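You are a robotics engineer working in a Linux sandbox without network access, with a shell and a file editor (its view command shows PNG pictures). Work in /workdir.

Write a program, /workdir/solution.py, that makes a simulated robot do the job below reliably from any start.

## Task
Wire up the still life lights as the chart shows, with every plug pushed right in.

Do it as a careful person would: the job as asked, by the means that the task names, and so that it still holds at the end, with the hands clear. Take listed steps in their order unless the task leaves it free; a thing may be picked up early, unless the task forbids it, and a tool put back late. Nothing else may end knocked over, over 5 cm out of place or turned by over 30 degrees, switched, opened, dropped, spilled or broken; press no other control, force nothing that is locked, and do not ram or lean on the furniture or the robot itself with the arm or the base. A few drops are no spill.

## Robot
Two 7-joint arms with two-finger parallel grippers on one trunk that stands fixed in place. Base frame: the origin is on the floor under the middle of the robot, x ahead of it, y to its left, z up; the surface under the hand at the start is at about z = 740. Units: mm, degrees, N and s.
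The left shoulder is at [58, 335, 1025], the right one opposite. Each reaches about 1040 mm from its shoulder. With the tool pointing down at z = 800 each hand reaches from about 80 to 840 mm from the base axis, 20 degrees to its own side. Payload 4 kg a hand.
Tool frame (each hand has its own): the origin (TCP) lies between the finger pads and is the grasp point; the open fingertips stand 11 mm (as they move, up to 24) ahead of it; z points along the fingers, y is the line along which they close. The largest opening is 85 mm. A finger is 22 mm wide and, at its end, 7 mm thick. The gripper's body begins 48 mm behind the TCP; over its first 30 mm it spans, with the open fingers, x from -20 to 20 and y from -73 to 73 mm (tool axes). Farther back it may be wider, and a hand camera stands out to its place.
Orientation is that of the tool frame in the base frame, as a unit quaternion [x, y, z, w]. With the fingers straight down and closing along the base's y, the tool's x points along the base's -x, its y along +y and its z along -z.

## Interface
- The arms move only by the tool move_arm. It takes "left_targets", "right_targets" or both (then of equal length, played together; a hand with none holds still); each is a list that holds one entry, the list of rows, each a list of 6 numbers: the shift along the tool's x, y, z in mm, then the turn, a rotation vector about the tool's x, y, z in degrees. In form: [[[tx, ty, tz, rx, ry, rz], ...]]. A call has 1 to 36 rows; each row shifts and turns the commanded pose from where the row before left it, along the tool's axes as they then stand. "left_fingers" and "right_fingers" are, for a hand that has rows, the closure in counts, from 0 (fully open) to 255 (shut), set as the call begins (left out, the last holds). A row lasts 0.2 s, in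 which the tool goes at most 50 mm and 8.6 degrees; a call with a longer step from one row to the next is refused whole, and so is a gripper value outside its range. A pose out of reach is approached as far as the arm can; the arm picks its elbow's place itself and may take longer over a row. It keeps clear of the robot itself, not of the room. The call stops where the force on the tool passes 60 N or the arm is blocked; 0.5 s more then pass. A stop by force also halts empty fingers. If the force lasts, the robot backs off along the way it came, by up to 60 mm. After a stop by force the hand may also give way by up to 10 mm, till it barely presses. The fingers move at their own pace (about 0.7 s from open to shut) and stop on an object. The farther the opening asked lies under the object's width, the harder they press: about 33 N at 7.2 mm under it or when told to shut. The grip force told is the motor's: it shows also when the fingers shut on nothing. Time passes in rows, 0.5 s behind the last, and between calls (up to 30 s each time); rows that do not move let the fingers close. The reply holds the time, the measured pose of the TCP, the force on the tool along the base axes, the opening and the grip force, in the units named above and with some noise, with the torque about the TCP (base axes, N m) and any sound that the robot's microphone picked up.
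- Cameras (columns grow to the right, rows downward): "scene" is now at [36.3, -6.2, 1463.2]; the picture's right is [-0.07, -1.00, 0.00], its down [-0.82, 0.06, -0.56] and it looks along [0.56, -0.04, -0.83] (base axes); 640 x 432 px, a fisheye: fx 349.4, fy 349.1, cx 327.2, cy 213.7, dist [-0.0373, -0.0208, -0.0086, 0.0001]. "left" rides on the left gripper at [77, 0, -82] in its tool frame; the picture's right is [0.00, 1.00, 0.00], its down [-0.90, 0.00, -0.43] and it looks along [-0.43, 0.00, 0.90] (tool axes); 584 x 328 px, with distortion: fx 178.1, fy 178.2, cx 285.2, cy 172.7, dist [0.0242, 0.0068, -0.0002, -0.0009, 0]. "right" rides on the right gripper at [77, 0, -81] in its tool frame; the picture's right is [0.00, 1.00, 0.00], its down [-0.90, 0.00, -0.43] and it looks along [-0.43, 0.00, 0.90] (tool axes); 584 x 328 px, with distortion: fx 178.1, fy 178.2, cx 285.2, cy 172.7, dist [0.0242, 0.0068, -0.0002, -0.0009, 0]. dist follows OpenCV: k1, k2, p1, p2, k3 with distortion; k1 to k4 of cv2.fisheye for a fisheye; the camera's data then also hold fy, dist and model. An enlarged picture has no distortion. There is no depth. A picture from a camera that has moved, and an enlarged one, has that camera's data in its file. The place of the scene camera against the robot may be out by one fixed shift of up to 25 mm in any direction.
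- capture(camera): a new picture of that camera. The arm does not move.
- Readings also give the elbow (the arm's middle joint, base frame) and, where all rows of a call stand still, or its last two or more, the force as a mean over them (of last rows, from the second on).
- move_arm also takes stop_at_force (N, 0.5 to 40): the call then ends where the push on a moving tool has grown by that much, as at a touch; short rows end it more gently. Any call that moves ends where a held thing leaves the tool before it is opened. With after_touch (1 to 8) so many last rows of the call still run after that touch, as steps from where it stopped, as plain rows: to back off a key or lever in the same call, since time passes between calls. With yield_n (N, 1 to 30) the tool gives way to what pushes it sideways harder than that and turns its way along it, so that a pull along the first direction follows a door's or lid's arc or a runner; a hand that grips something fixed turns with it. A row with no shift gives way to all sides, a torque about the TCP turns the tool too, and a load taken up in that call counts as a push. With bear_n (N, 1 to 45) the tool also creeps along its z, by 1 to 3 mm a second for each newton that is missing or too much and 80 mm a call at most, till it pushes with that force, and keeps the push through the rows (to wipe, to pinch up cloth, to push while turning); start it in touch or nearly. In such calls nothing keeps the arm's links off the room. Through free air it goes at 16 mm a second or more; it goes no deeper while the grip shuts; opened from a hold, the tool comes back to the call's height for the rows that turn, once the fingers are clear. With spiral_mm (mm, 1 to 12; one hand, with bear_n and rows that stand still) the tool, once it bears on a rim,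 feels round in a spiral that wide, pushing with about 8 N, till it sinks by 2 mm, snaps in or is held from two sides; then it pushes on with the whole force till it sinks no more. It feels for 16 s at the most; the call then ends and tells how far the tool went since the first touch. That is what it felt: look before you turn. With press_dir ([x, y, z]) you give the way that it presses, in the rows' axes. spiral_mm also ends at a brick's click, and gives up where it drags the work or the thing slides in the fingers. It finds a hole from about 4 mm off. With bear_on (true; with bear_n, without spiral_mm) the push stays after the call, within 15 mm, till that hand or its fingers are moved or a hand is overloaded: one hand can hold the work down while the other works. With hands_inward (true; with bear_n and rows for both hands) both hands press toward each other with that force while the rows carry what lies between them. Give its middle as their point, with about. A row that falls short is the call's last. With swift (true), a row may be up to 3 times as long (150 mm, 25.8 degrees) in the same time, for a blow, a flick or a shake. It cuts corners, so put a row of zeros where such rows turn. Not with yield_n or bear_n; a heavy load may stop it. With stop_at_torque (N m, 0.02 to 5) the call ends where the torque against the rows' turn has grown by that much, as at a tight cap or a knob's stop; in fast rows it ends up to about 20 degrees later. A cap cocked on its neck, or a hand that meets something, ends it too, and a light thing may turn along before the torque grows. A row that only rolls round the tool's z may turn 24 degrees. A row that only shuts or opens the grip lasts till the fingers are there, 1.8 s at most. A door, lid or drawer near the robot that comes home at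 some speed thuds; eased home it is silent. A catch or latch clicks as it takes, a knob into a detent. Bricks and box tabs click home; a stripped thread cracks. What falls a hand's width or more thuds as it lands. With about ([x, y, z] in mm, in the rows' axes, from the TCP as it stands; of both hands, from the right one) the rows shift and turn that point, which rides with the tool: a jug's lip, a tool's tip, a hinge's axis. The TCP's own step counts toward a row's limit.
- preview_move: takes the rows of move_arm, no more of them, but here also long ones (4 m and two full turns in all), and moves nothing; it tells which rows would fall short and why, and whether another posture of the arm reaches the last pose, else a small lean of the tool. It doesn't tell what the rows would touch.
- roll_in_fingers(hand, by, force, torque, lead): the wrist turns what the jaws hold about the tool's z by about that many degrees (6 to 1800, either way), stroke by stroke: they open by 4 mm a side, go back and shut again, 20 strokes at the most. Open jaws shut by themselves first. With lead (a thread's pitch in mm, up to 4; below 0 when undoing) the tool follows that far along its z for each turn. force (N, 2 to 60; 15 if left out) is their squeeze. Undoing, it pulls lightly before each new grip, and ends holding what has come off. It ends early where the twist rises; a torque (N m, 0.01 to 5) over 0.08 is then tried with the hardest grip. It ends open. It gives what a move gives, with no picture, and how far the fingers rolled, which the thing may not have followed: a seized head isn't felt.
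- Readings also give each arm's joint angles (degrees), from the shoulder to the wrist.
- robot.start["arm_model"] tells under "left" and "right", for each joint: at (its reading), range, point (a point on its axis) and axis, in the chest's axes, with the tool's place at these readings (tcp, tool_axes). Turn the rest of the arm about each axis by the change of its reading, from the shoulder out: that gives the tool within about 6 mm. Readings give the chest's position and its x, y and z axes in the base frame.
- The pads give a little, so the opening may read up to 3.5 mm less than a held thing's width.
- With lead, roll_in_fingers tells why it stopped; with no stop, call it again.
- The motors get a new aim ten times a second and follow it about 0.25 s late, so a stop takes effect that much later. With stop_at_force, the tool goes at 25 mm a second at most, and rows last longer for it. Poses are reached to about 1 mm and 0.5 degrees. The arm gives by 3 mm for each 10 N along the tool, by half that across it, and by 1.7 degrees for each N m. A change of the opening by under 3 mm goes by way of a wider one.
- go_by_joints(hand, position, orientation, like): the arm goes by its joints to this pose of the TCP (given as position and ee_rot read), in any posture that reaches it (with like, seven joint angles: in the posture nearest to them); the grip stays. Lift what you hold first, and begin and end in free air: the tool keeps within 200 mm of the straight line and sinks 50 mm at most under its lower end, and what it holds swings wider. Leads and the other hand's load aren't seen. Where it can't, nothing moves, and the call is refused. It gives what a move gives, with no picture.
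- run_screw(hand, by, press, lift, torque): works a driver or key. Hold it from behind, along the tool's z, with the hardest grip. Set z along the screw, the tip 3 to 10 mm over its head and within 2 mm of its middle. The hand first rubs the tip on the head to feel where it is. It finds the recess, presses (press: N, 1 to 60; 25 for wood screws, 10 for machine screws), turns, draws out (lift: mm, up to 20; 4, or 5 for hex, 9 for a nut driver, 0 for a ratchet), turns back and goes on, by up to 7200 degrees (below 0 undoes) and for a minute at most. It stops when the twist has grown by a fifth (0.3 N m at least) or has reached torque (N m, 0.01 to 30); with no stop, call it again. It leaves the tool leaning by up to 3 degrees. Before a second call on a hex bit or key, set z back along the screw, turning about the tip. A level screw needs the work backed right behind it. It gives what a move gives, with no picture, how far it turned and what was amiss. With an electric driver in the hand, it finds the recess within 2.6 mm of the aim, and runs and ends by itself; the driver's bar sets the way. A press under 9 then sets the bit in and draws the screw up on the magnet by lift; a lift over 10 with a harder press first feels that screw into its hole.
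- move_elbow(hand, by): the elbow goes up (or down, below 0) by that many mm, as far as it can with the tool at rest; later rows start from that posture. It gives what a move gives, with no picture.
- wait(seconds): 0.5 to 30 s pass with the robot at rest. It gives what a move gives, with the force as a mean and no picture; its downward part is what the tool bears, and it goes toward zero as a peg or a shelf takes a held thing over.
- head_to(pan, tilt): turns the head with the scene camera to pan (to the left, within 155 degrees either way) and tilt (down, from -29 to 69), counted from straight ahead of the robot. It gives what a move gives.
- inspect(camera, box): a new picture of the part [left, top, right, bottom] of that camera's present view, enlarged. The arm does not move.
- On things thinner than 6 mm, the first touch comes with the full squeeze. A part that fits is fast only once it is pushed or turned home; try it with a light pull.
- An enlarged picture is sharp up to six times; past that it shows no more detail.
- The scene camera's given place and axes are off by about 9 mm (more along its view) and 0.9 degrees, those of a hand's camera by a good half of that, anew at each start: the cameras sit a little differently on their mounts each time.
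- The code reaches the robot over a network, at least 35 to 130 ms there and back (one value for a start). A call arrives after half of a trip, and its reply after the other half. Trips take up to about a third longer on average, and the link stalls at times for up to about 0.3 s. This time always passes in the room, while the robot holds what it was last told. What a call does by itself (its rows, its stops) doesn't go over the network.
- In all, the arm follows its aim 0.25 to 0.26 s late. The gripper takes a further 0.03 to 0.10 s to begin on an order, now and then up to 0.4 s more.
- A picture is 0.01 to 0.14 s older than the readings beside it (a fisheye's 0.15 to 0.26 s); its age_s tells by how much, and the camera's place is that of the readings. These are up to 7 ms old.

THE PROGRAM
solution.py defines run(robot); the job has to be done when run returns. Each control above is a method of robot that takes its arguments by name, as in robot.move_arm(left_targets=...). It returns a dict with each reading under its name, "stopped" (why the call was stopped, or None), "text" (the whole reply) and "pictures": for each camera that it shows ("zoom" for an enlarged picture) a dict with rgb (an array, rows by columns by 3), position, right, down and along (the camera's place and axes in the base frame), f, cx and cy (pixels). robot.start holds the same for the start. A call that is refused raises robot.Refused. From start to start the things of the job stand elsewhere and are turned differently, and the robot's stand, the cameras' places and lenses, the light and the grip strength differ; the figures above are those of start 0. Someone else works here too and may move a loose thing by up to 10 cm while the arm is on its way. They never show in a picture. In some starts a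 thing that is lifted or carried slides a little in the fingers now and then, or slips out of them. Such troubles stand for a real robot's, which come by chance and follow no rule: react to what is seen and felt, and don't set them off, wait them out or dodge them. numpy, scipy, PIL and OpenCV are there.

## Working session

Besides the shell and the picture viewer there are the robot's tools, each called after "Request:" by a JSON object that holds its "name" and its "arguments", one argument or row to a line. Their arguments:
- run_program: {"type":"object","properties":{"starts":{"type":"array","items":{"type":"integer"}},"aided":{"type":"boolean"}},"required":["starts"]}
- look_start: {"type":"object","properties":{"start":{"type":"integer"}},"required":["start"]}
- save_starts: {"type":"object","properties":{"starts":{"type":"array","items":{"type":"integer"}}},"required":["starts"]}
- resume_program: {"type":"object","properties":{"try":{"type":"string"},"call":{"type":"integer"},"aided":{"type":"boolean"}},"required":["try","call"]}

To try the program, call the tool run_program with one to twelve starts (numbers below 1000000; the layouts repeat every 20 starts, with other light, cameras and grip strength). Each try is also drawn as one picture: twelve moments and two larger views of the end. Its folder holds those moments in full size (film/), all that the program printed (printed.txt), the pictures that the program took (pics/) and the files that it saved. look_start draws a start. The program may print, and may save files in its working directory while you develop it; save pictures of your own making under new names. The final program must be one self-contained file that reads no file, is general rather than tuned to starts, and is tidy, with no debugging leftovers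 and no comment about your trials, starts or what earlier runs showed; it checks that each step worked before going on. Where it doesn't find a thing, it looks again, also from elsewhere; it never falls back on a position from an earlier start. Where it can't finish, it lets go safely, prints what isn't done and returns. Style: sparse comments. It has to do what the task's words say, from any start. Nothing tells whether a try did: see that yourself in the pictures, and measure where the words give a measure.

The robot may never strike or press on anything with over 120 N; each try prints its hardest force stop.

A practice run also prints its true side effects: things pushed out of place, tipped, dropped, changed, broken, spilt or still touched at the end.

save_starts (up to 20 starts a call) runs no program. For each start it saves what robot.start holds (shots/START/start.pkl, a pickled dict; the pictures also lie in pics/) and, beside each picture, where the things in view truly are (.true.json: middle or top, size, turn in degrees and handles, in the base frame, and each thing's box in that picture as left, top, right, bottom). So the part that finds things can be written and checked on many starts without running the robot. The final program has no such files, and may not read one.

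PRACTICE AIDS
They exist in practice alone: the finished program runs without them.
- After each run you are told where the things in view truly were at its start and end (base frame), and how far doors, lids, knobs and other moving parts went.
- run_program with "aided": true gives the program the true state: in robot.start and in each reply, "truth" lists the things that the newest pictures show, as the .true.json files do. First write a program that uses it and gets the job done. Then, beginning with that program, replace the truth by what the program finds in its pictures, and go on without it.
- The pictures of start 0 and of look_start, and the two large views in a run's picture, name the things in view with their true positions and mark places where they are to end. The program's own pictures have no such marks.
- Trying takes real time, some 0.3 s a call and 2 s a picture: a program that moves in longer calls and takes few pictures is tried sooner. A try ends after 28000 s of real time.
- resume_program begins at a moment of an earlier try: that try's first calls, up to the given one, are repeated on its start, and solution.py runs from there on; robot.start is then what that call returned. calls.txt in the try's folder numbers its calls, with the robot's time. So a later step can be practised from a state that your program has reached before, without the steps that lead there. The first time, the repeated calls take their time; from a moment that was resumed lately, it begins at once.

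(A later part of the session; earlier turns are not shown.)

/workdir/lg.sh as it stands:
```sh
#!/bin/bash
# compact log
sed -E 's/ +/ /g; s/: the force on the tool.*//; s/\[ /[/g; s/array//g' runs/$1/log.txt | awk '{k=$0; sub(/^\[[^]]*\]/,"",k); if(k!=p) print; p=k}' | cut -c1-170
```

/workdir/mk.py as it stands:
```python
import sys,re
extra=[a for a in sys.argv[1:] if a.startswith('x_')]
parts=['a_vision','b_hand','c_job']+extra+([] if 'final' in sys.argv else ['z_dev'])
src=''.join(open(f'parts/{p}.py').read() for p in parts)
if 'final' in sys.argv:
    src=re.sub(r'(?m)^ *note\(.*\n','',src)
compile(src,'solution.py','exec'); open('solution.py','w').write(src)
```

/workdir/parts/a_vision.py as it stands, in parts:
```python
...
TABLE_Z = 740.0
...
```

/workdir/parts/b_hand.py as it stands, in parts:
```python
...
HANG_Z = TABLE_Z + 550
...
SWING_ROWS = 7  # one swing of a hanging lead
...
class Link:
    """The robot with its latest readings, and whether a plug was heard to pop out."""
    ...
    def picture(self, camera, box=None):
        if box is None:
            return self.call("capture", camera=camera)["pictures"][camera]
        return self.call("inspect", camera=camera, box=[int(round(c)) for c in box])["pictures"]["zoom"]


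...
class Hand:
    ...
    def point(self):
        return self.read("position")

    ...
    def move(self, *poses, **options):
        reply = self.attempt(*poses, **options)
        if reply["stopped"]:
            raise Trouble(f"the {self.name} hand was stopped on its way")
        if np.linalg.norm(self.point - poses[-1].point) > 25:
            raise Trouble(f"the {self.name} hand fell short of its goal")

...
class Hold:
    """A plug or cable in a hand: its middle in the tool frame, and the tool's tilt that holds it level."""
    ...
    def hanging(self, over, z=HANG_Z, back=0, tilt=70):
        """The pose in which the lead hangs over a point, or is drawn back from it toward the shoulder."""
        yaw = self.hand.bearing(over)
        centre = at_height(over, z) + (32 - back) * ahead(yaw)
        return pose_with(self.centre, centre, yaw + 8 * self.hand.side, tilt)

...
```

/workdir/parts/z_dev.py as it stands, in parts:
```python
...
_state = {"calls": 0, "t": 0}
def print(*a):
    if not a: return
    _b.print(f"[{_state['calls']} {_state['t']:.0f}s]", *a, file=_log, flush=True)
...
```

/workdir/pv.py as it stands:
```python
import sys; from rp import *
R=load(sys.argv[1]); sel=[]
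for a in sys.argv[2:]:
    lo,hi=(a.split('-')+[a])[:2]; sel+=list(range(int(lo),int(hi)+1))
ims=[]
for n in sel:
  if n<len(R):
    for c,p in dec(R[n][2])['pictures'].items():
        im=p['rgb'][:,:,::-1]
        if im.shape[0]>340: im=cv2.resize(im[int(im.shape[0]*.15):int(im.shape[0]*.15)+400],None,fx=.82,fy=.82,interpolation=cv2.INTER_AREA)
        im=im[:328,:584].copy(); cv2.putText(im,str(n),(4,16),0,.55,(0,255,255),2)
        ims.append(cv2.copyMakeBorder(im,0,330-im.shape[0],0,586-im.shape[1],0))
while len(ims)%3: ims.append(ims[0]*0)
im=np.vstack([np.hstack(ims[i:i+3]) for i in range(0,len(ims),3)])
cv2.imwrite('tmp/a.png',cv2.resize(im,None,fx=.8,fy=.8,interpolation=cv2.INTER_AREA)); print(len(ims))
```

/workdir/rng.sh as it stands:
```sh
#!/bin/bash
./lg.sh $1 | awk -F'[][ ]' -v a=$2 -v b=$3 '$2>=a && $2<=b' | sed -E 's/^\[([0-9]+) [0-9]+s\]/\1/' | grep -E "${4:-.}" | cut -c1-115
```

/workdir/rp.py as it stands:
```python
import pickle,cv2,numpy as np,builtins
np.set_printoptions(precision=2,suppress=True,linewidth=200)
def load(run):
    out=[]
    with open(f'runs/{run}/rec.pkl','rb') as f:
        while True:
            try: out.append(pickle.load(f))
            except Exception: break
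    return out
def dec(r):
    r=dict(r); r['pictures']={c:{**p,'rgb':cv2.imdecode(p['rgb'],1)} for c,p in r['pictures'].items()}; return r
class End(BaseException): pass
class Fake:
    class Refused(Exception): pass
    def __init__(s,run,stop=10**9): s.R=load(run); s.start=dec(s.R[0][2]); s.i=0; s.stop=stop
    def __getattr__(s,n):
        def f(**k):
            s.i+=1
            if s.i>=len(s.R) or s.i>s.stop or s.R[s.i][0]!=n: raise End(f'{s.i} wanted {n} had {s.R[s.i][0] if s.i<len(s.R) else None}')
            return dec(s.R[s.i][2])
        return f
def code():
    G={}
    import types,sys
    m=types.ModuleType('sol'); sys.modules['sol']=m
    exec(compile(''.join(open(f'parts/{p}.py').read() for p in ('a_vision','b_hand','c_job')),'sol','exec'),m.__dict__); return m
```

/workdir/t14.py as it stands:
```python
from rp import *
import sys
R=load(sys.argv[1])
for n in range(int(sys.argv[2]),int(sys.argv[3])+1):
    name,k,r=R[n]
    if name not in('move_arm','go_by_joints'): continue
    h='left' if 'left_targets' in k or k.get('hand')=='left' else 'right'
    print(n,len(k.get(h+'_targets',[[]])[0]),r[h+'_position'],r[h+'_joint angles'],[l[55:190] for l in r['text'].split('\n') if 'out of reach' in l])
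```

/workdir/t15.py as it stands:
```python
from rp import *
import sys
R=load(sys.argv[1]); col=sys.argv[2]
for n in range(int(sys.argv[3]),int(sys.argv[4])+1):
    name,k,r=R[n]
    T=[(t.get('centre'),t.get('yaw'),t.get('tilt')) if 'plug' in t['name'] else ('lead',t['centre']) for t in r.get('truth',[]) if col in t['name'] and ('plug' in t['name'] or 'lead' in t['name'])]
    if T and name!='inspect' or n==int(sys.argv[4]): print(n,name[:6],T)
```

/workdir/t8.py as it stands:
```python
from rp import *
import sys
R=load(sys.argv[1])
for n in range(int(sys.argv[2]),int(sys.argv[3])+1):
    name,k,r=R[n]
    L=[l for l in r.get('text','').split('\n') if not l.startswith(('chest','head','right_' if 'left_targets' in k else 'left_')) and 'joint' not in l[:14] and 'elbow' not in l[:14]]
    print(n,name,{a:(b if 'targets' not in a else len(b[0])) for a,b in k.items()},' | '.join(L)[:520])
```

View /workdir/tmp/a.png

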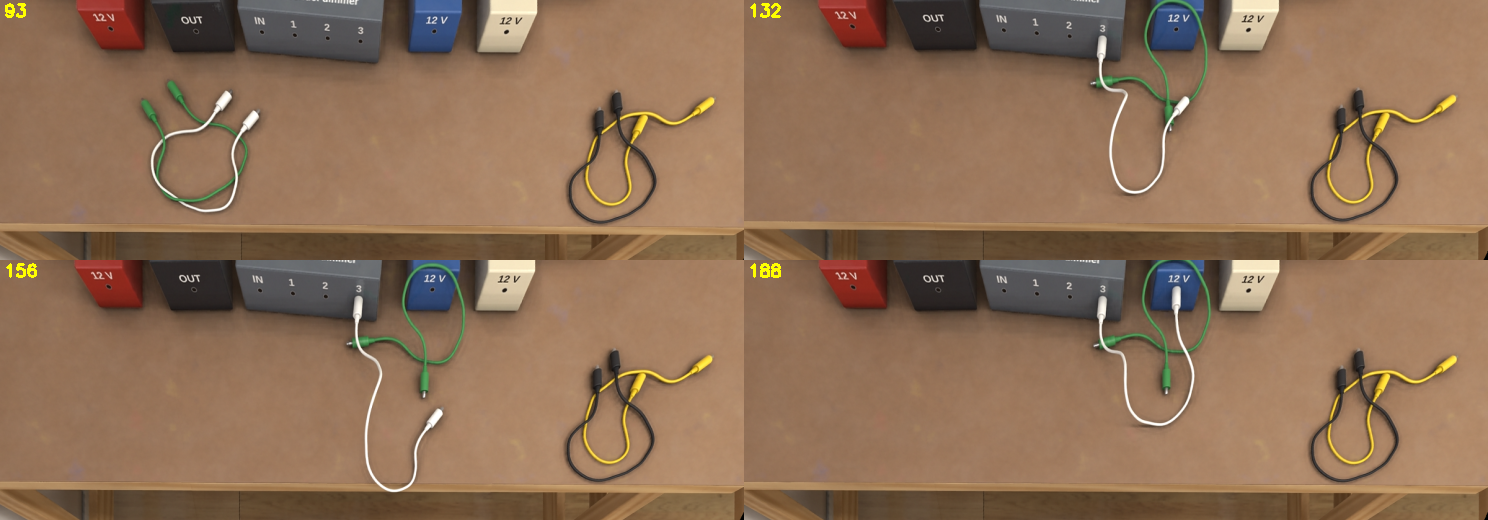

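```bash
cd /workdir && cat > parts/x_high.py <<'E'


def run(robot):
    link = Link(robot)
    hand = Hand(link, "left")
    hold = Hold(hand)
    start = np.array([682 - 130.0, hand.point[1], TABLE_Z])
    def show(tag):
        link.picture("scene", (120, 0, 480, 300))
        T = [t for t in _state.get("truth", []) if t["name"].startswith(("green", "white"))]
        _b.print(tag, [(t["name"][:1] + t["name"][6], np.array(t["centre"]).astype(int).tolist()) for t in T])
    hand.move(hold.hanging(start, TABLE_Z + 250, tilt=25), hold.hanging(start, HANG_Z - 90), step=24, blend=3, pause=3); show("1200")
    for z in (1290, 1370, 1450, 1520):
        hand.move(hold.hanging(start, z), step=20, pause=3); show(z)
    hand.move(hold.hanging(start - (0, 300, 0), 1520), step=40, blend=SWING_ROWS); show("over")
E
python mk.py x_high; ./rng.sh 021_start67 225 400 | head -75
```

```text
225 right takes [-139. -427.] skew 0 cost -45 crowd 0.0
229 plug [-136.7 -420.9 6.6] yaw 16.2 pitch -1.2 misfit 0.06
235 grasp off [0.3 -0.2 0.5] force [-0.4 -0.3 -0.4] width 12.9
237 landing [455.3 198.1 740. ] True
241 > heard: thud
241 > stopped in row 9 (right hand): the held thing left the tool; the commanded pose is now the measured one
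241 Looking again: the right hand was stopped on its way.
248 CONNECT black
248 black plugs [(([-100., 125.]), -22, 1.26), (([-154., 220.]), 34, 1.14)]
251 left takes [-100. 125.] skew 0 cost -32 crowd 0.0
255 plug [-101.3 121.1 6.8] yaw -23.4 pitch 1.4 misfit 0.07
262 grasp off [0.2 0.1 0.6] force [0.5 -0.1 0.5] width 13.0
266 OUT off [-3.4 -5.2 0. ] yaw 6.0
266 yaw 7.5 True
270 ring off [0.3 0. 0. ]
276 push [-3.3 0.7 0.1] force [-8.3 0.6 0.6]
277 > heard: snap
277 push [-0.7 1.2 0.3] force [-6.7 0.9 1.1]
284 CONNECT black
284 black plugs [(([-149., 220.]), 38, 1.09)]
287 left takes [-149. 220.] skew 0 cost 27 crowd 59.0
291 plug [-148.8 212.9 7.8] yaw 38.6 pitch -0.7 misfit 0.06
297 grasp off [0.1 0.1 0.7] force [-0.9 -0.5 0.9] width 12.8
301 IN off [-0.2 -0.6 0. ] yaw -1.0
301 yaw -1.0 True
305 ring off [0.3 0.6 0. ]
307 push [-2.9 0.8 0.4] force [-9.7 3.1 4. ]
308 > heard: snap
308 push [1.4 1. 0.3] force [-7.6 2.8 2.3]
315 BRING yellow
317 yellow plugs [(([-82., -643.]), -26, 1.02), (([-96., -616.]), -34, 0.95)]
318 right takes [-96. -616.] skew -15 cost 159 crowd 107.0
322 plug [-90. -609.3 7.2] yaw -36.2 pitch -3.7 misfit 0.09
327 > stopped in row 7 (right hand)
329 grasp off [1.1 0.1 3.2] force [-1.2 0.8 6.6] width 12.9
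331 landing [468.6 334.3 740. ] True
335 > stopped in row 10 (right hand): the held thing left the tool; the commanded pose is now the measured one
335 Looking again: the right hand was stopped on its way.
342 CONNECT yellow
342 yellow plugs [(([-67., 172.]), 14, 1.28), (([-126., 348.]), 62, 1.28)]
345 left takes [-126. 348.] skew 0 cost -48 crowd 0.0
349 plug [-126.5 339.7 7.3] yaw 65.0 pitch -1.4 misfit 0.07
354 grasp off [1.3 -0.2 -0.1] force [0.7 -0.4 3.1] width 12.9
358 RED off [-1. -6.8 0. ] yaw 3.0
358 yaw 2.5 True
363 ring off [0. -0. 0.]
365 push [-1.8 0.6 -1. ] force [-6.3 -0.1 -0.9]
366 > heard: snap
366 push [-0.2 0.9 -0.8] force [-8.4 1.5 0. ]
373 CONNECT yellow
373 yellow plugs [(([-61., 175.]), -26, 1.13)]
375 BRING yellow
377 NOTE unplug RED
385 grasp off [-0.1 0.7 0. ] force [0.4 0.1 -0.3] width 12.8
386 > heard: pop
387 landing [468.3 327.5 740. ] True
392 aside at [-106. 15. 6.5]
394 > stopped in row 12 (left hand)
```

Request:
{"name": "resume_program", "arguments": {
  "try": "021_start77",
  "call": 108,
  "aided": true
}}

```text
start 77: the program ran to its end; ended at 208 s after 13 calls; force stops 0; side effects: white lead b is still touched; picture: runs/022_start77/film.png
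truly, at the start (base frame, mm): green lead middle [511.0, 239.0, 744.0]; green plug middle [586.0, 317.0, 747.0], turned -59.0 degrees; green plug middle [616.0, 275.0, 746.0], turned -57.0 degrees; white lead middle [498.0, 240.0, 744.0]; white plug middle [601.0, 199.0, 747.0], turned -125.0 degrees; white plug middle [571.0, 156.0, 747.0], turned -128.0 degrees; black lead middle [474.0, 15.0, 742.0]; black plug middle [582.0, 34.0, 746.0], turned -93.0 degrees; black plug middle [580.0, -16.0, 746.0], turned -93.0 degrees; yellow lead middle [502.0, -273.0, 742.0]; yellow plug middle [596.0, -215.0, 746.0], turned -72.0 degrees; yellow plug middle [611.0, -263.0, 746.0], turned -72.0 degrees; battery pack middle [732.0, 233.0, 782.0], turned -89.0 degrees; red spotlight middle [746.0, 353.0, 807.0], turned -90.0 degrees; lamp dimmer middle [725.0, 53.0, 777.0], turned -95.0 degrees; blue spotlight middle [750.0, -134.0, 807.0], turned -90.0 degrees
truly, at the end (base frame, mm): green lead middle [625.0, 206.0, 745.0]; green plug middle [536.0, 180.0, 747.0], turned -63.0 degrees; green plug middle [569.0, 260.0, 747.0], turned -143.0 degrees; white lead middle [549.0, -158.0, 1296.0]; white plug middle [567.0, -140.0, 1070.0], turned 51.0 degrees; white plug middle [575.0, -163.0, 1520.0], turned -131.0 degrees; black lead middle [478.0, -428.0, 745.0]; black plug middle [565.0, -399.0, 748.0], turned -85.0 degrees; black plug middle [602.0, -425.0, 748.0], turned -84.0 degrees; yellow lead middle [527.0, -446.0, 745.0]; yellow plug middle [597.0, -569.0, 747.0], turned -142.0 degrees; yellow plug middle [572.0, -474.0, 747.0], turned -118.0 degrees
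1200 [('gl', [611, 164, 854]), ('gp', [567, 175, 811]), ('gp', [618, 263, 752]), ('wl', [574, 158, 975]), ('wp', [627, 193, 762]), ('wp', [584, 150, 1200])]
1290 [('gl', [543, 232, 842]), ('gp', [591, 165, 846]), ('gp', [593, 386, 752]), ('wl', [560, 160, 1064]), ('wp', [579, 173, 836]), ('wp', [579, 147, 1292])]
1370 [('gl', [625, 206, 745]), ('gp', [536, 180, 747]), ('gp', [569, 260, 747]), ('wl', [543, 147, 1148]), ('wp', [534, 176, 922]), ('wp', [582, 150, 1370])]
1450 [('gl', [625, 206, 745]), ('gp', [536, 180, 747]), ('gp', [569, 260, 747]), ('wl', [549, 123, 1227]), ('wp', [543, 122, 1000]), ('wp', [583, 147, 1449])]
1520 [('gl', [625, 206, 745]), ('gp', [536, 180, 747]), ('gp', [569, 260, 747]), ('wl', [560, 140, 1297]), ('wp', [577, 163, 1072]), ('wp', [579, 145, 1521])]
over [('gl', [625, 206, 745]), ('gp', [536, 180, 747]), ('gp', [569, 260, 747]), ('wl', [549, -157, 1296]), ('wp', [565, -139, 1070]), ('wp', [575, -163, 1520])]
```

```bash
cd /workdir && python t8.py 021_start67 238 242 | cut -c1-330; python t8.py 021_start67 334 335 | cut -c1-330; python t8.py 021_start68 48 52 | cut -c1-330; python t15.py 021_start67 black 239 242;  python t15.py 021_start67 yellow 333 336; python t15.py 021_start68 yellow 49 53
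```

```text
238 move_arm {'right_targets': 21} time: 422.5 | right_position: [464.0, -419.3, 1202.7] | right_ee_rot: [0.144, 0.806, -0.104, 0.564] | right_ft_force: [0.2, -1.1, 0.3] | right_mean force: [0.09, -0.24, -0.18] | right_wrist_torque: [0.01, -0.02, 0.02] | right_gripper_width: 12.9 | right_finger_force: 41.8
239 move_arm {'right_targets': 27} time: 428.5 | right_position: [455.6, 207.7, 1294.1] | right_ee_rot: [-0.318, 0.754, 0.219, 0.531] | right_ft_force: [0.0, -0.1, 0.6] | right_mean force: [-0.06, -0.16, -0.09] | right_wrist_torque: [-0.02, -0.03, -0.04] | right_gripper_width: 12.9 | right_finger_force: 42.1
240 move_arm {'right_targets': 28} time: 434.7 | right_position: [382.3, 102.8, 924.6] | right_ee_rot: [-0.381, 0.914, 0.055, 0.129] | right_ft_force: [-0.8, 0.0, -0.4] | right_wrist_torque: [0.03, 0.0, -0.02] | right_gripper_width: 12.1 | right_finger_force: 41.5
241 move_arm {'right_targets': 12} time: 436.9 | right_position: [490.9, 97.2, 894.5] | right_ee_rot: [-0.104, 0.99, 0.008, 0.097] | right_ft_force: [0.6, -1.3, -0.3] | right_wrist_torque: [0.13, 0.03, 0.04] | right_gripper_width: 0.2 | right_finger_force: 33.8 | heard: thud | stopped in row 9 (right hand): the held thing left t
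242 move_arm {'right_targets': 1, 'right_fingers': 180} time: 437.9 | right_position: [489.6, 98.7, 895.7] | right_ee_rot: [-0.105, 0.99, 0.009, 0.098] | right_ft_force: [0.0, 1.2, 0.1] | right_mean force: [0.18, 0.2, 0.05] | right_wrist_torque: [0.03, 0.03, -0.01] | right_gripper_width: 24.7 | right_finger_force: 0.1
334 move_arm {'right_targets': 28} time: 591.4 | right_position: [404.6, 234.4, 924.4] | right_ee_rot: [-0.422, 0.895, 0.06, 0.13] | right_ft_force: [0.3, -0.4, 0.3] | right_wrist_torque: [0.03, -0.02, 0.0] | right_gripper_width: 12.6 | right_finger_force: 42.0
335 move_arm {'right_targets': 15} time: 594.0 | right_position: [491.1, 107.4, 898.7] | right_ee_rot: [-0.139, 0.985, 0.014, 0.101] | right_ft_force: [0.7, -0.9, -0.1] | right_wrist_torque: [0.14, 0.13, 0.06] | right_gripper_width: 0.1 | right_finger_force: 32.3 | stopped in row 10 (right hand): the held thing left the tool; th
48 move_arm {'right_targets': 7, 'stop_at_force': 4} time: 74.2 | right_position: [462.0, -274.3, 767.2] | right_ee_rot: [-0.014, 0.996, 0.002, 0.087] | right_ft_force: [0.2, 0.7, -0.3] | right_mean force: [0.38, -0.14, -0.12] | right_wrist_torque: [0.0, 0.03, -0.02] | right_gripper_width: 24.9 | right_finger_force: 0.1
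49 move_arm {'right_targets': 1, 'right_fingers': 255} time: 75.4 | right_position: [462.0, -274.2, 767.2] | right_ee_rot: [-0.014, 0.996, 0.002, 0.087] | right_ft_force: [-0.7, 0.0, 0.4] | right_mean force: [-0.19, 0.04, 0.11] | right_wrist_torque: [-0.03, 0.01, -0.02] | right_gripper_width: 12.8 | right_finger_force: 33.5
50 move_arm {'right_targets': 3} time: 76.6 | right_position: [461.7, -273.1, 780.0] | right_ee_rot: [-0.014, 0.996, 0.002, 0.087] | right_ft_force: [-0.5, 0.2, 0.0] | right_wrist_torque: [-0.02, 0.03, -0.01] | right_gripper_width: 12.8 | right_finger_force: 33.4
51 move_arm {'right_targets': 3, 'stop_at_force': 5} time: 81.2 | right_position: [461.5, -275.4, 874.0] | right_ee_rot: [-0.014, 0.996, -0.002, 0.087] | right_ft_force: [-0.2, -1.3, 0.2] | right_wrist_torque: [-0.02, -0.03, 0.0] | right_gripper_width: 12.8 | right_finger_force: 33.7
52 move_arm {'right_targets': 20} time: 84.1 | right_position: [420.8, -269.2, 1059.5] | right_ee_rot: [-0.016, 0.949, 0.007, 0.315] | right_ft_force: [-2.9, 1.3, 1.5] | right_wrist_torque: [-0.1, -0.08, -0.06] | right_gripper_width: 0.0 | right_finger_force: 27.1 | heard: thud | stopped in row 11 (right hand): the held thing le
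239 move_a [('lead', [439.0, 226.0, 1066.0]), ([472.0, 225.0, 1289.0], -46.0, 150), ([441.0, 221.0, 838.0], 129.0, 13)]
240 move_a [('lead', [331.0, 91.0, 808.0]), ([390.0, 110.0, 901.0], -45.0, 99), ([444.0, 202.0, 749.0], 170.0, 77)]
241 move_a [('lead', [373.0, 173.0, 745.0]), ([482.0, 121.0, 747.0], -113.0, 90), ([431.0, 214.0, 747.0], -55.0, 90)]
242 move_a [('lead', [373.0, 173.0, 745.0]), ([482.0, 121.0, 747.0], -113.0, 90), ([431.0, 214.0, 747.0], -55.0, 90)]
333 move_a [('lead', [437.0, 347.0, 1072.0]), ([467.0, 364.0, 1293.0], -21.0, 150), ([456.0, 333.0, 846.0], 156.0, 10)]
334 move_a [('lead', [359.0, 219.0, 808.0]), ([412.0, 244.0, 901.0], -37.0, 97), ([440.0, 354.0, 751.0], -78.0, 71)]
335 move_a [('lead', [395.0, 191.0, 745.0]), ([514.0, 167.0, 747.0], 104.0, 90), ([456.0, 339.0, 747.0], 155.0, 90)]
336 move_a [('lead', [395.0, 191.0, 745.0]), ([514.0, 167.0, 747.0], 104.0, 90), ([456.0, 339.0, 747.0], 155.0, 90)]
49 move_a [('lead', [361.0, -251.0, 742.0]), ([468.0, -223.0, 746.0], -89.0, 90), ([469.0, -274.0, 747.0], -88.0, 90)]
50 move_a [('lead', [361.0, -251.0, 745.0]), ([468.0, -223.0, 746.0], -89.0, 90), ([469.0, -273.0, 759.0], -88.0, 90)]
51 move_a [('lead', [366.0, -251.0, 777.0]), ([468.0, -223.0, 747.0], -89.0, 90), ([468.0, -275.0, 853.0], -88.0, 90)]
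52 move_a [('lead', [398.0, -330.0, 743.0]), ([474.0, -230.0, 747.0], -44.0, 90), ([399.0, -268.0, 750.0], 6.0, 94)]
53 move_a [('lead', [398.0, -330.0, 743.0]), ([474.0, -230.0, 747.0], -44.0, 90), ([399.0, -268.0, 750.0], 6.0, 94)]
```

```bash
cd /workdir && python t14.py 021_start69 51 58; python t14.py 021_start75 76 84; python t14.py 021_start76 84 89; ./rng.sh 021_start68 232 262; ./rng.sh 021_start69 232 262;  ./rng.sh 021_start79 122 146
```

```text
51 3 [393.4, -283.5, 780.0] [-1.9, 30.6, -12.2, 136.3, 59.3, 6.9, 122.5] []
52 3 [392.5, -280.9, 874.8] [-31.0, 20.2, -48.3, 129.5, 32.5, 30.4, 147.6] []
53 21 [462.4, -276.7, 1200.7] [-14.2, -27.0, -20.1, 132.5, 11.5, 3.6, 158.9] []
54 20 [464.8, -630.5, 1294.3] [-45.8, -13.0, -14.0, 109.0, 36.2, 17.6, 137.9] []
55 28 [373.6, -554.1, 924.7] [-156.8, -30.6, -96.5, 121.8, 131.8, -47.5, 43.4] []
56 13 [466.5, -642.1, 888.1] [-175.5, -61.7, -89.9, 98.6, 108.3, -79.2, 55.4] ['an: row 8 (row 8: joint 1 at its end (1 is at the shoulder); short by 8.0 mm and 0.0 degrees)']
57 3 [466.3, -641.8, 888.3] [-175.5, -61.7, -89.9, 98.7, 108.3, -79.1, 55.4] []
76 3 [362.6, -125.0, 778.2] [22.9, 37.1, -26.4, 124.0, 54.5, 31.7, 53.1] []
77 3 [362.3, -126.8, 875.5] [11.7, 25.3, -39.7, 118.9, 37.1, 45.6, 71.2] []
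78 24 [360.6, -117.2, 1203.6] [20.8, -33.4, -15.0, 134.4, 17.8, 9.3, 152.7] []
79 20 [364.4, -436.4, 1294.9] [-11.9, -39.6, -7.0, 119.7, 30.7, 36.3, 142.9] []
80 28 [260.1, -397.2, 966.4] [-28.8, -26.8, -10.0, 145.0, -2.4, 37.8, 174.4] ['an: row 25 (row 25: joint 4, 7 at its end (1 is at the shoulder); short by 10.0 mm and 1.0 degrees)']
81 3 [260.1, -397.3, 966.6] [-28.3, -26.7, -9.0, 144.9, -2.6, 38.0, 175.0] []
84 1 [545.9, -436.1, 768.9] [-163.4, -52.1, -128.7, 105.7, 115.3, -44.5, 57.5] []
85 3 [548.2, -435.9, 873.0] [-157.9, -43.6, -118.8, 100.5, 128.6, -55.7, 46.3] []
86 8 [337.8, -389.9, 1011.6] [-118.3, -27.2, -74.5, 112.6, 152.9, -76.4, 7.5] []
232 BRING black
234 black plugs [(([-80., -494.]), -6, 1.18), (([-130., -468.]), -8, 1.18)]
235 right takes [-130. -468.] skew 0 cost -36 crowd 5.0
239 plug [-129.6 -463.4 6.6] yaw -5.6 pitch -0.9 misfit 0.07
243 grasp off [0.6 -1.2 0.3] force [-0.5 0.7 -0.9] width 12.5
245 landing [402. 154.9 740. ] True
250 IN off [-0.5 -0.3 0. ] yaw -1.8
250 yaw -1.3 True
253 ring off [0. 0.2 0. ]
257 > stopped in row 9 (right hand)
257 push [-5.6 1.1 0.7] force [0.2 0.5 1.4]
258 Looking again: the black plug did not snap into IN.
260 aside at [-110.6 76.4 6.5]
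262 > stopped in row 11 (right hand)
232 plug [-81.9 -488.8 7.4] yaw -13.6 pitch -0.8 misfit 0.04
237 grasp off [0.4 -0.3 -0.7] force [-0.5 -0.4 0.1] width 12.8
239 landing [470.5 164.7 740. ] True
244 IN off [0.2 -0.2 0. ] yaw -1.6
244 yaw -1.6 True
247 ring off [-0.3 0. 0. ]
253 push [-1.5 0.1 -1.5] force [-6.6 -0.4 0.9]
254 push [0.8 0.8 -1.6] force [-6.2 -1.3 0.3]
255 push [3.2 1.1 -1.4] force [-7.7 -1.1 0.9]
256 push [4.2 1.2 -1.4] force [-6.6 1. 0.3]
257 Looking again: the black plug did not snap into IN.
259 aside at [-119.9 77.1 6.5]
125 CONNECT white
125 white plugs [(([-127., -185.]), -6, 1.29)]
128 right takes [-127. -185.] skew 0 cost -60 crowd 0.0
132 plug [-127.5 -184.4 6.2] yaw -7.4 pitch -1.6 misfit 0.05
136 grasp off [-0.8 0.5 0.6] force [0.5 0.5 -0.9] width 13.0
140 BLUE off [-1.3 0.4 0. ] yaw -6.0
140 yaw -3.5 True
143 Looking again: the BLUE socket is not in front of the plug.
145 aside at [-112. -162.9 6.5]Traceback (most recent call last):
  File "/workdir/t14.py", line 8, in <module>
    print(n,len(k.get(h+'_targets',[[]])[0]),r[h+'_position'],r[h+'_joint angles'],[l[55:190] for l in r['text'].split('\n') if 'out of reach' in l])
                                             ~^^^^^^^^^^^^^^^
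KeyError: 'right_position'
```

```bash
cd /workdir && cat > t18.py <<'E'
# the held plug in the tool frame along each carry (from the truth)
from rp import *
import sys,glob
from scipy.spatial.transform import Rotation as Ro
for d in sorted(sum([glob.glob(f'runs/{a}*') for a in sys.argv[1:]],[])):
    run=d[5:]; R=load(run); seq=[]; out=[]
    for n,(name,k,r) in enumerate(R):
        if name!='move_arm' or not r.get('truth'): continue
        h='left' if 'left_targets' in k else 'right'
        p=np.array(r[h+'_position']); A=Ro.from_quat(r[h+'_ee_rot']).as_matrix()
        P=[(np.array(t['centre'])-p)@A for t in r['truth'] if t['name'].endswith('plug')]
        P=[q for q in P if np.linalg.norm(q-[-4,0,20])<12]
        if r[h+'_gripper_width']<15 and P and r[h+'_gripper_width']>1: seq.append((n,P[0],r[h+'_gripper_width']))
        elif seq:
            a=np.mean([s[1] for s in seq[:2]],0); b=np.mean([s[1] for s in seq[-2:]],0)
            if np.abs(a-b)[[0,2]].max()>1.3 or seq[-1][2]<12.4: out.append(f'{seq[0][0]}: '+' '.join(f'({s[1][0]:.0f},{s[1][2]:.0f})' for s in seq[:9])+f' w{seq[-1][2]}')
            seq=[]
    print(run,'\n   '.join(['']+out))
E
python t18.py 021; python pv.py 021_start79 140-143; cp tmp/a.png tmp/b.png; python pv.py 021_start68 250-253; cp tmp/a.png tmp/c.png; python pv.py 021_start69 244-247; python -c "
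import cv2,numpy as np
cv2.imwrite('/workdir/tmp/a.png',np.vstack([cv2.imread('/workdir/tmp/'+f)[:,:940] for f in ('b.png','c.png','a.png')]))"
```

```text
021_start60 
   103: (-4,21) (-4,21) (-4,21) (-3,21) (-3,23) (-4,22) (-3,22) (-3,23) (-4,22) w12.7
   286: (-3,21) (-3,22) (-3,21) (-3,23) (-3,25) (-3,24) (-3,24) (-3,25) (-2,25) w11.7
021_start67 
   235: (-4,21) (-4,22) (-4,22) (-4,21) (-3,24) (-4,26) w12.1
021_start68 
   341: (-4,20) (-4,20) (-4,20) (-4,20) (-2,20) (-2,20) (-2,20) (-2,21) (-2,20) w12.6
021_start69 
   50: (-4,21) (-3,22) (-3,22) (-3,22) (-3,21) (-3,20) (-3,20) (-4,20) (-4,20) w12.9
021_start71 
021_start73 
   75: (-5,21) (-4,21) (-4,21) (-4,21) (-5,22) (-4,24) (-3,24) (-4,24) (-4,24) w13.0
021_start74 
021_start75 
021_start76 
021_start77 
021_start78 
021_start79 
3
3
3
```

View /workdir/tmp/a.png

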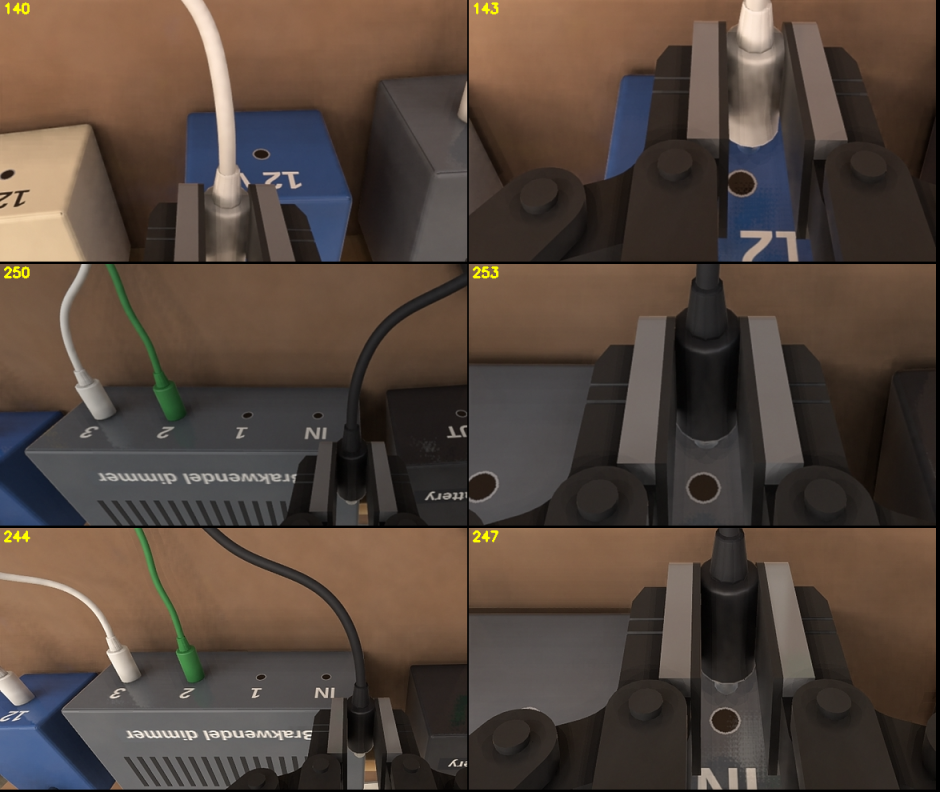

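```bash
cd /workdir && python - <<'E'
from rp import *
from scipy.spatial.transform import Rotation as Ro
def show(run,a,b,dev,col):
    R=load(run)
    for n in range(a,b+1):
        name,k,r=R[n]
        if 'right_position' not in r or name=='inspect': continue
        T=r.get('truth',[])
        p=np.array(r['right_position']); A=Ro.from_quat(r['right_ee_rot']).as_matrix()
        P=sorted([t for t in T if t['name']==col+' plug'],key=lambda t:np.linalg.norm(t['centre']-p))[:1]
        print(n,len(k.get('right_targets',[[]])[0]),p,'yaw %.1f'%np.degrees(np.arctan2(-A[0,1],A[1,1])),r['right_ft_force'],[(t['centre'],t['yaw'],t['tilt']) for t in P],[(t['centre'],t['yaw']) for t in T if t['name']==dev],(r['stopped'] or '')[:20])
show('021_start79',139,144,'blue spotlight','white'); print()
show('021_start68',249,258,'lamp dimmer','black'); print()
show('021_start69',243,257,'lamp dimmer','black')
E
grep -n "calib" runs/021_start79/log.txt runs/021_start68/log.txt runs/021_start69/log.txt
```

```text
139 7 [ 481.3 -278.7  884.9] yaw -6.1 [-0.1, 0.2, 0.2] [([490.0, -280.0, 864.0], 84.0, 90)] [([597.0, -271.0, 807.0], -94.0)] 
141 2 [ 481.4 -258.4  855.2] yaw -3.3 [-0.2, -0.4, -0.3] [([490.0, -259.0, 835.0], 87.0, 90)] [([597.0, -271.0, 807.0], -94.0)] 
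142 4 [ 486.7 -257.9  801.1] yaw -3.4 [-0.2, 0.3, 0.7] [([496.0, -258.0, 781.0], 87.0, 90)] [([597.0, -271.0, 807.0], -94.0)] 
144 4 [ 486.1 -257.8  875.2] yaw -3.4 [-0.2, -0.3, -0.5] [([495.0, -258.0, 855.0], 87.0, 90)] [([597.0, -271.0, 807.0], -94.0)] 

249 12 [468.   54.6 884.3] yaw -1.5 [-0.4, -0.7, 0.4] [([475.0, 54.0, 863.0], -91.0, 90)] [([564.0, -46.0, 777.0], -92.0)] 
251 2 [465.2  31.5 855.4] yaw -1.6 [-0.1, 0.2, 0.1] [([472.0, 31.0, 834.0], -91.0, 90)] [([564.0, -46.0, 777.0], -92.0)] 
252 4 [471.7  31.7 800.4] yaw -1.3 [0.0, -0.1, 0.0] [([478.0, 32.0, 779.0], -91.0, 90)] [([564.0, -46.0, 777.0], -92.0)] 
254 6 [481.6  31.3 800.4] yaw -1.3 [-0.2, 0.7, -0.5] [([488.0, 31.0, 779.0], -91.0, 90)] [([564.0, -46.0, 777.0], -92.0)] 
255 4 [482.6  31.1 801.5] yaw -1.3 [0.4, -0.1, -0.6] [([489.0, 31.0, 780.0], -91.0, 90)] [([564.0, -46.0, 777.0], -92.0)] 
256 4 [482.6  31.8 800.2] yaw -1.2 [0.4, 0.1, 0.2] [([489.0, 32.0, 778.0], -91.0, 90)] [([564.0, -46.0, 777.0], -92.0)] 
257 9 [489.8  32.2 801.2] yaw -1.2 [0.2, 0.5, 1.4] [([496.0, 32.0, 780.0], -91.0, 90)] [([565.0, -46.0, 777.0], -93.0)] stopped in row 9 (ri
258 5 [458.   32.6 800.6] yaw -1.2 [0.5, -0.3, 1.0] [([464.0, 32.0, 779.0], -91.0, 90)] [([565.0, -46.0, 777.0], -93.0)] 

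243 11 [520.1  42.9 885.4] yaw -1.5 [0.3, 0.6, -0.5] [([526.0, 43.0, 866.0], -91.0, 91)] [([616.0, -57.0, 777.0], -91.0)] 
245 2 [517.8  22.4 855.1] yaw -1.5 [0.0, -0.4, 0.3] [([523.0, 22.0, 835.0], -91.0, 90)] [([616.0, -57.0, 777.0], -91.0)] 
246 4 [524.3  20.2 799.4] yaw -1.5 [0.2, 0.1, 0.0] [([530.0, 20.0, 780.0], -92.0, 94)] [([616.0, -57.0, 777.0], -91.0)] 
248 6 [534.3  19.6 799.4] yaw -2.1 [-0.3, -0.8, -0.8] [([540.0, 19.0, 781.0], -93.0, 94)] [([616.0, -57.0, 777.0], -91.0)] 
249 4 [534.3  19.6 799.4] yaw -1.5 [-0.9, -0.4, 0.0] [([540.0, 19.0, 781.0], -92.0, 94)] [([616.0, -57.0, 777.0], -91.0)] 
250 4 [534.7  21.5 799.2] yaw -1.6 [0.2, 0.5, 0.6] [([540.0, 21.0, 780.0], -92.0, 94)] [([616.0, -57.0, 777.0], -91.0)] 
251 4 [535.2  21.1 800.2] yaw -1.5 [-0.1, -0.8, 0.1] [([541.0, 21.0, 781.0], -92.0, 94)] [([616.0, -57.0, 777.0], -91.0)] 
252 4 [535.2  21.  799.2] yaw -1.5 [0.8, -0.4, -0.8] [([541.0, 21.0, 780.0], -92.0, 94)] [([616.0, -57.0, 777.0], -91.0)] 
253 9 [546.2  20.4 798. ] yaw -1.5 [-6.6, -0.4, 0.9] [([552.0, 20.0, 779.0], -92.0, 93)] [([617.0, -57.0, 777.0], -92.0)] 
254 3 [548.5  21.1 797.9] yaw -1.5 [-6.2, -1.3, 0.3] [([554.0, 21.0, 779.0], -92.0, 93)] [([618.0, -57.0, 777.0], -93.0)] 
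255 3 [550.9  21.4 798.1] yaw -1.4 [-7.7, -1.1, 0.9] [([556.0, 21.0, 779.0], -92.0, 93)] [([619.0, -57.0, 777.0], -93.0)] 
256 3 [551.9  21.5 798.1] yaw -1.2 [-6.6, 1.0, 0.3] [([557.0, 21.0, 779.0], -92.0, 93)] [([619.0, -57.0, 777.0], -93.0)] 
257 4 [526.4  17.1 797.8] yaw -2.1 [1.3, -3.3, -2.7] [([532.0, 17.0, 779.0], -93.0, 93)] [([608.0, -56.0, 777.0], -87.0)] 
runs/021_start79/log.txt:3:[20 34s]   calib 5 [-0.4 -1.2  0.7 -0.2  0.4  0.2] [521.2 -95.9 780. ] -0.9 0.16
runs/021_start79/log.txt:4:[35 60s]   calib 5 [-9.6 -0.3 -7.8 -0.2 -0.6 -0.6] [521.2 -95.1 780. ] -0.7 0.25
runs/021_start68/log.txt:3:[20 28s]   calib 5 [ 2.2 -0.3  1.7  0.1 -0.2 -0. ] [513.  -44.7 780. ] -1.8 0.31
runs/021_start68/log.txt:4:[35 53s]   calib 5 [-2.4 -3.4  6.9 -0.3  0.6 -0.3] [512.9 -44.2 780. ] -1.3 0.23
runs/021_start69/log.txt:3:[20 28s]   calib 5 [ -1.   -7.5 -16.1  -0.2  -0.2  -0.1] [565.2 -55.1 780. ] -1.5 0.27
runs/021_start69/log.txt:4:[35 53s]   calib 5 [-3.7 -1.2 -8.6 -0.1 -0.4  0.4] [566.1 -55.9 780. ] -1.6 0.15
```

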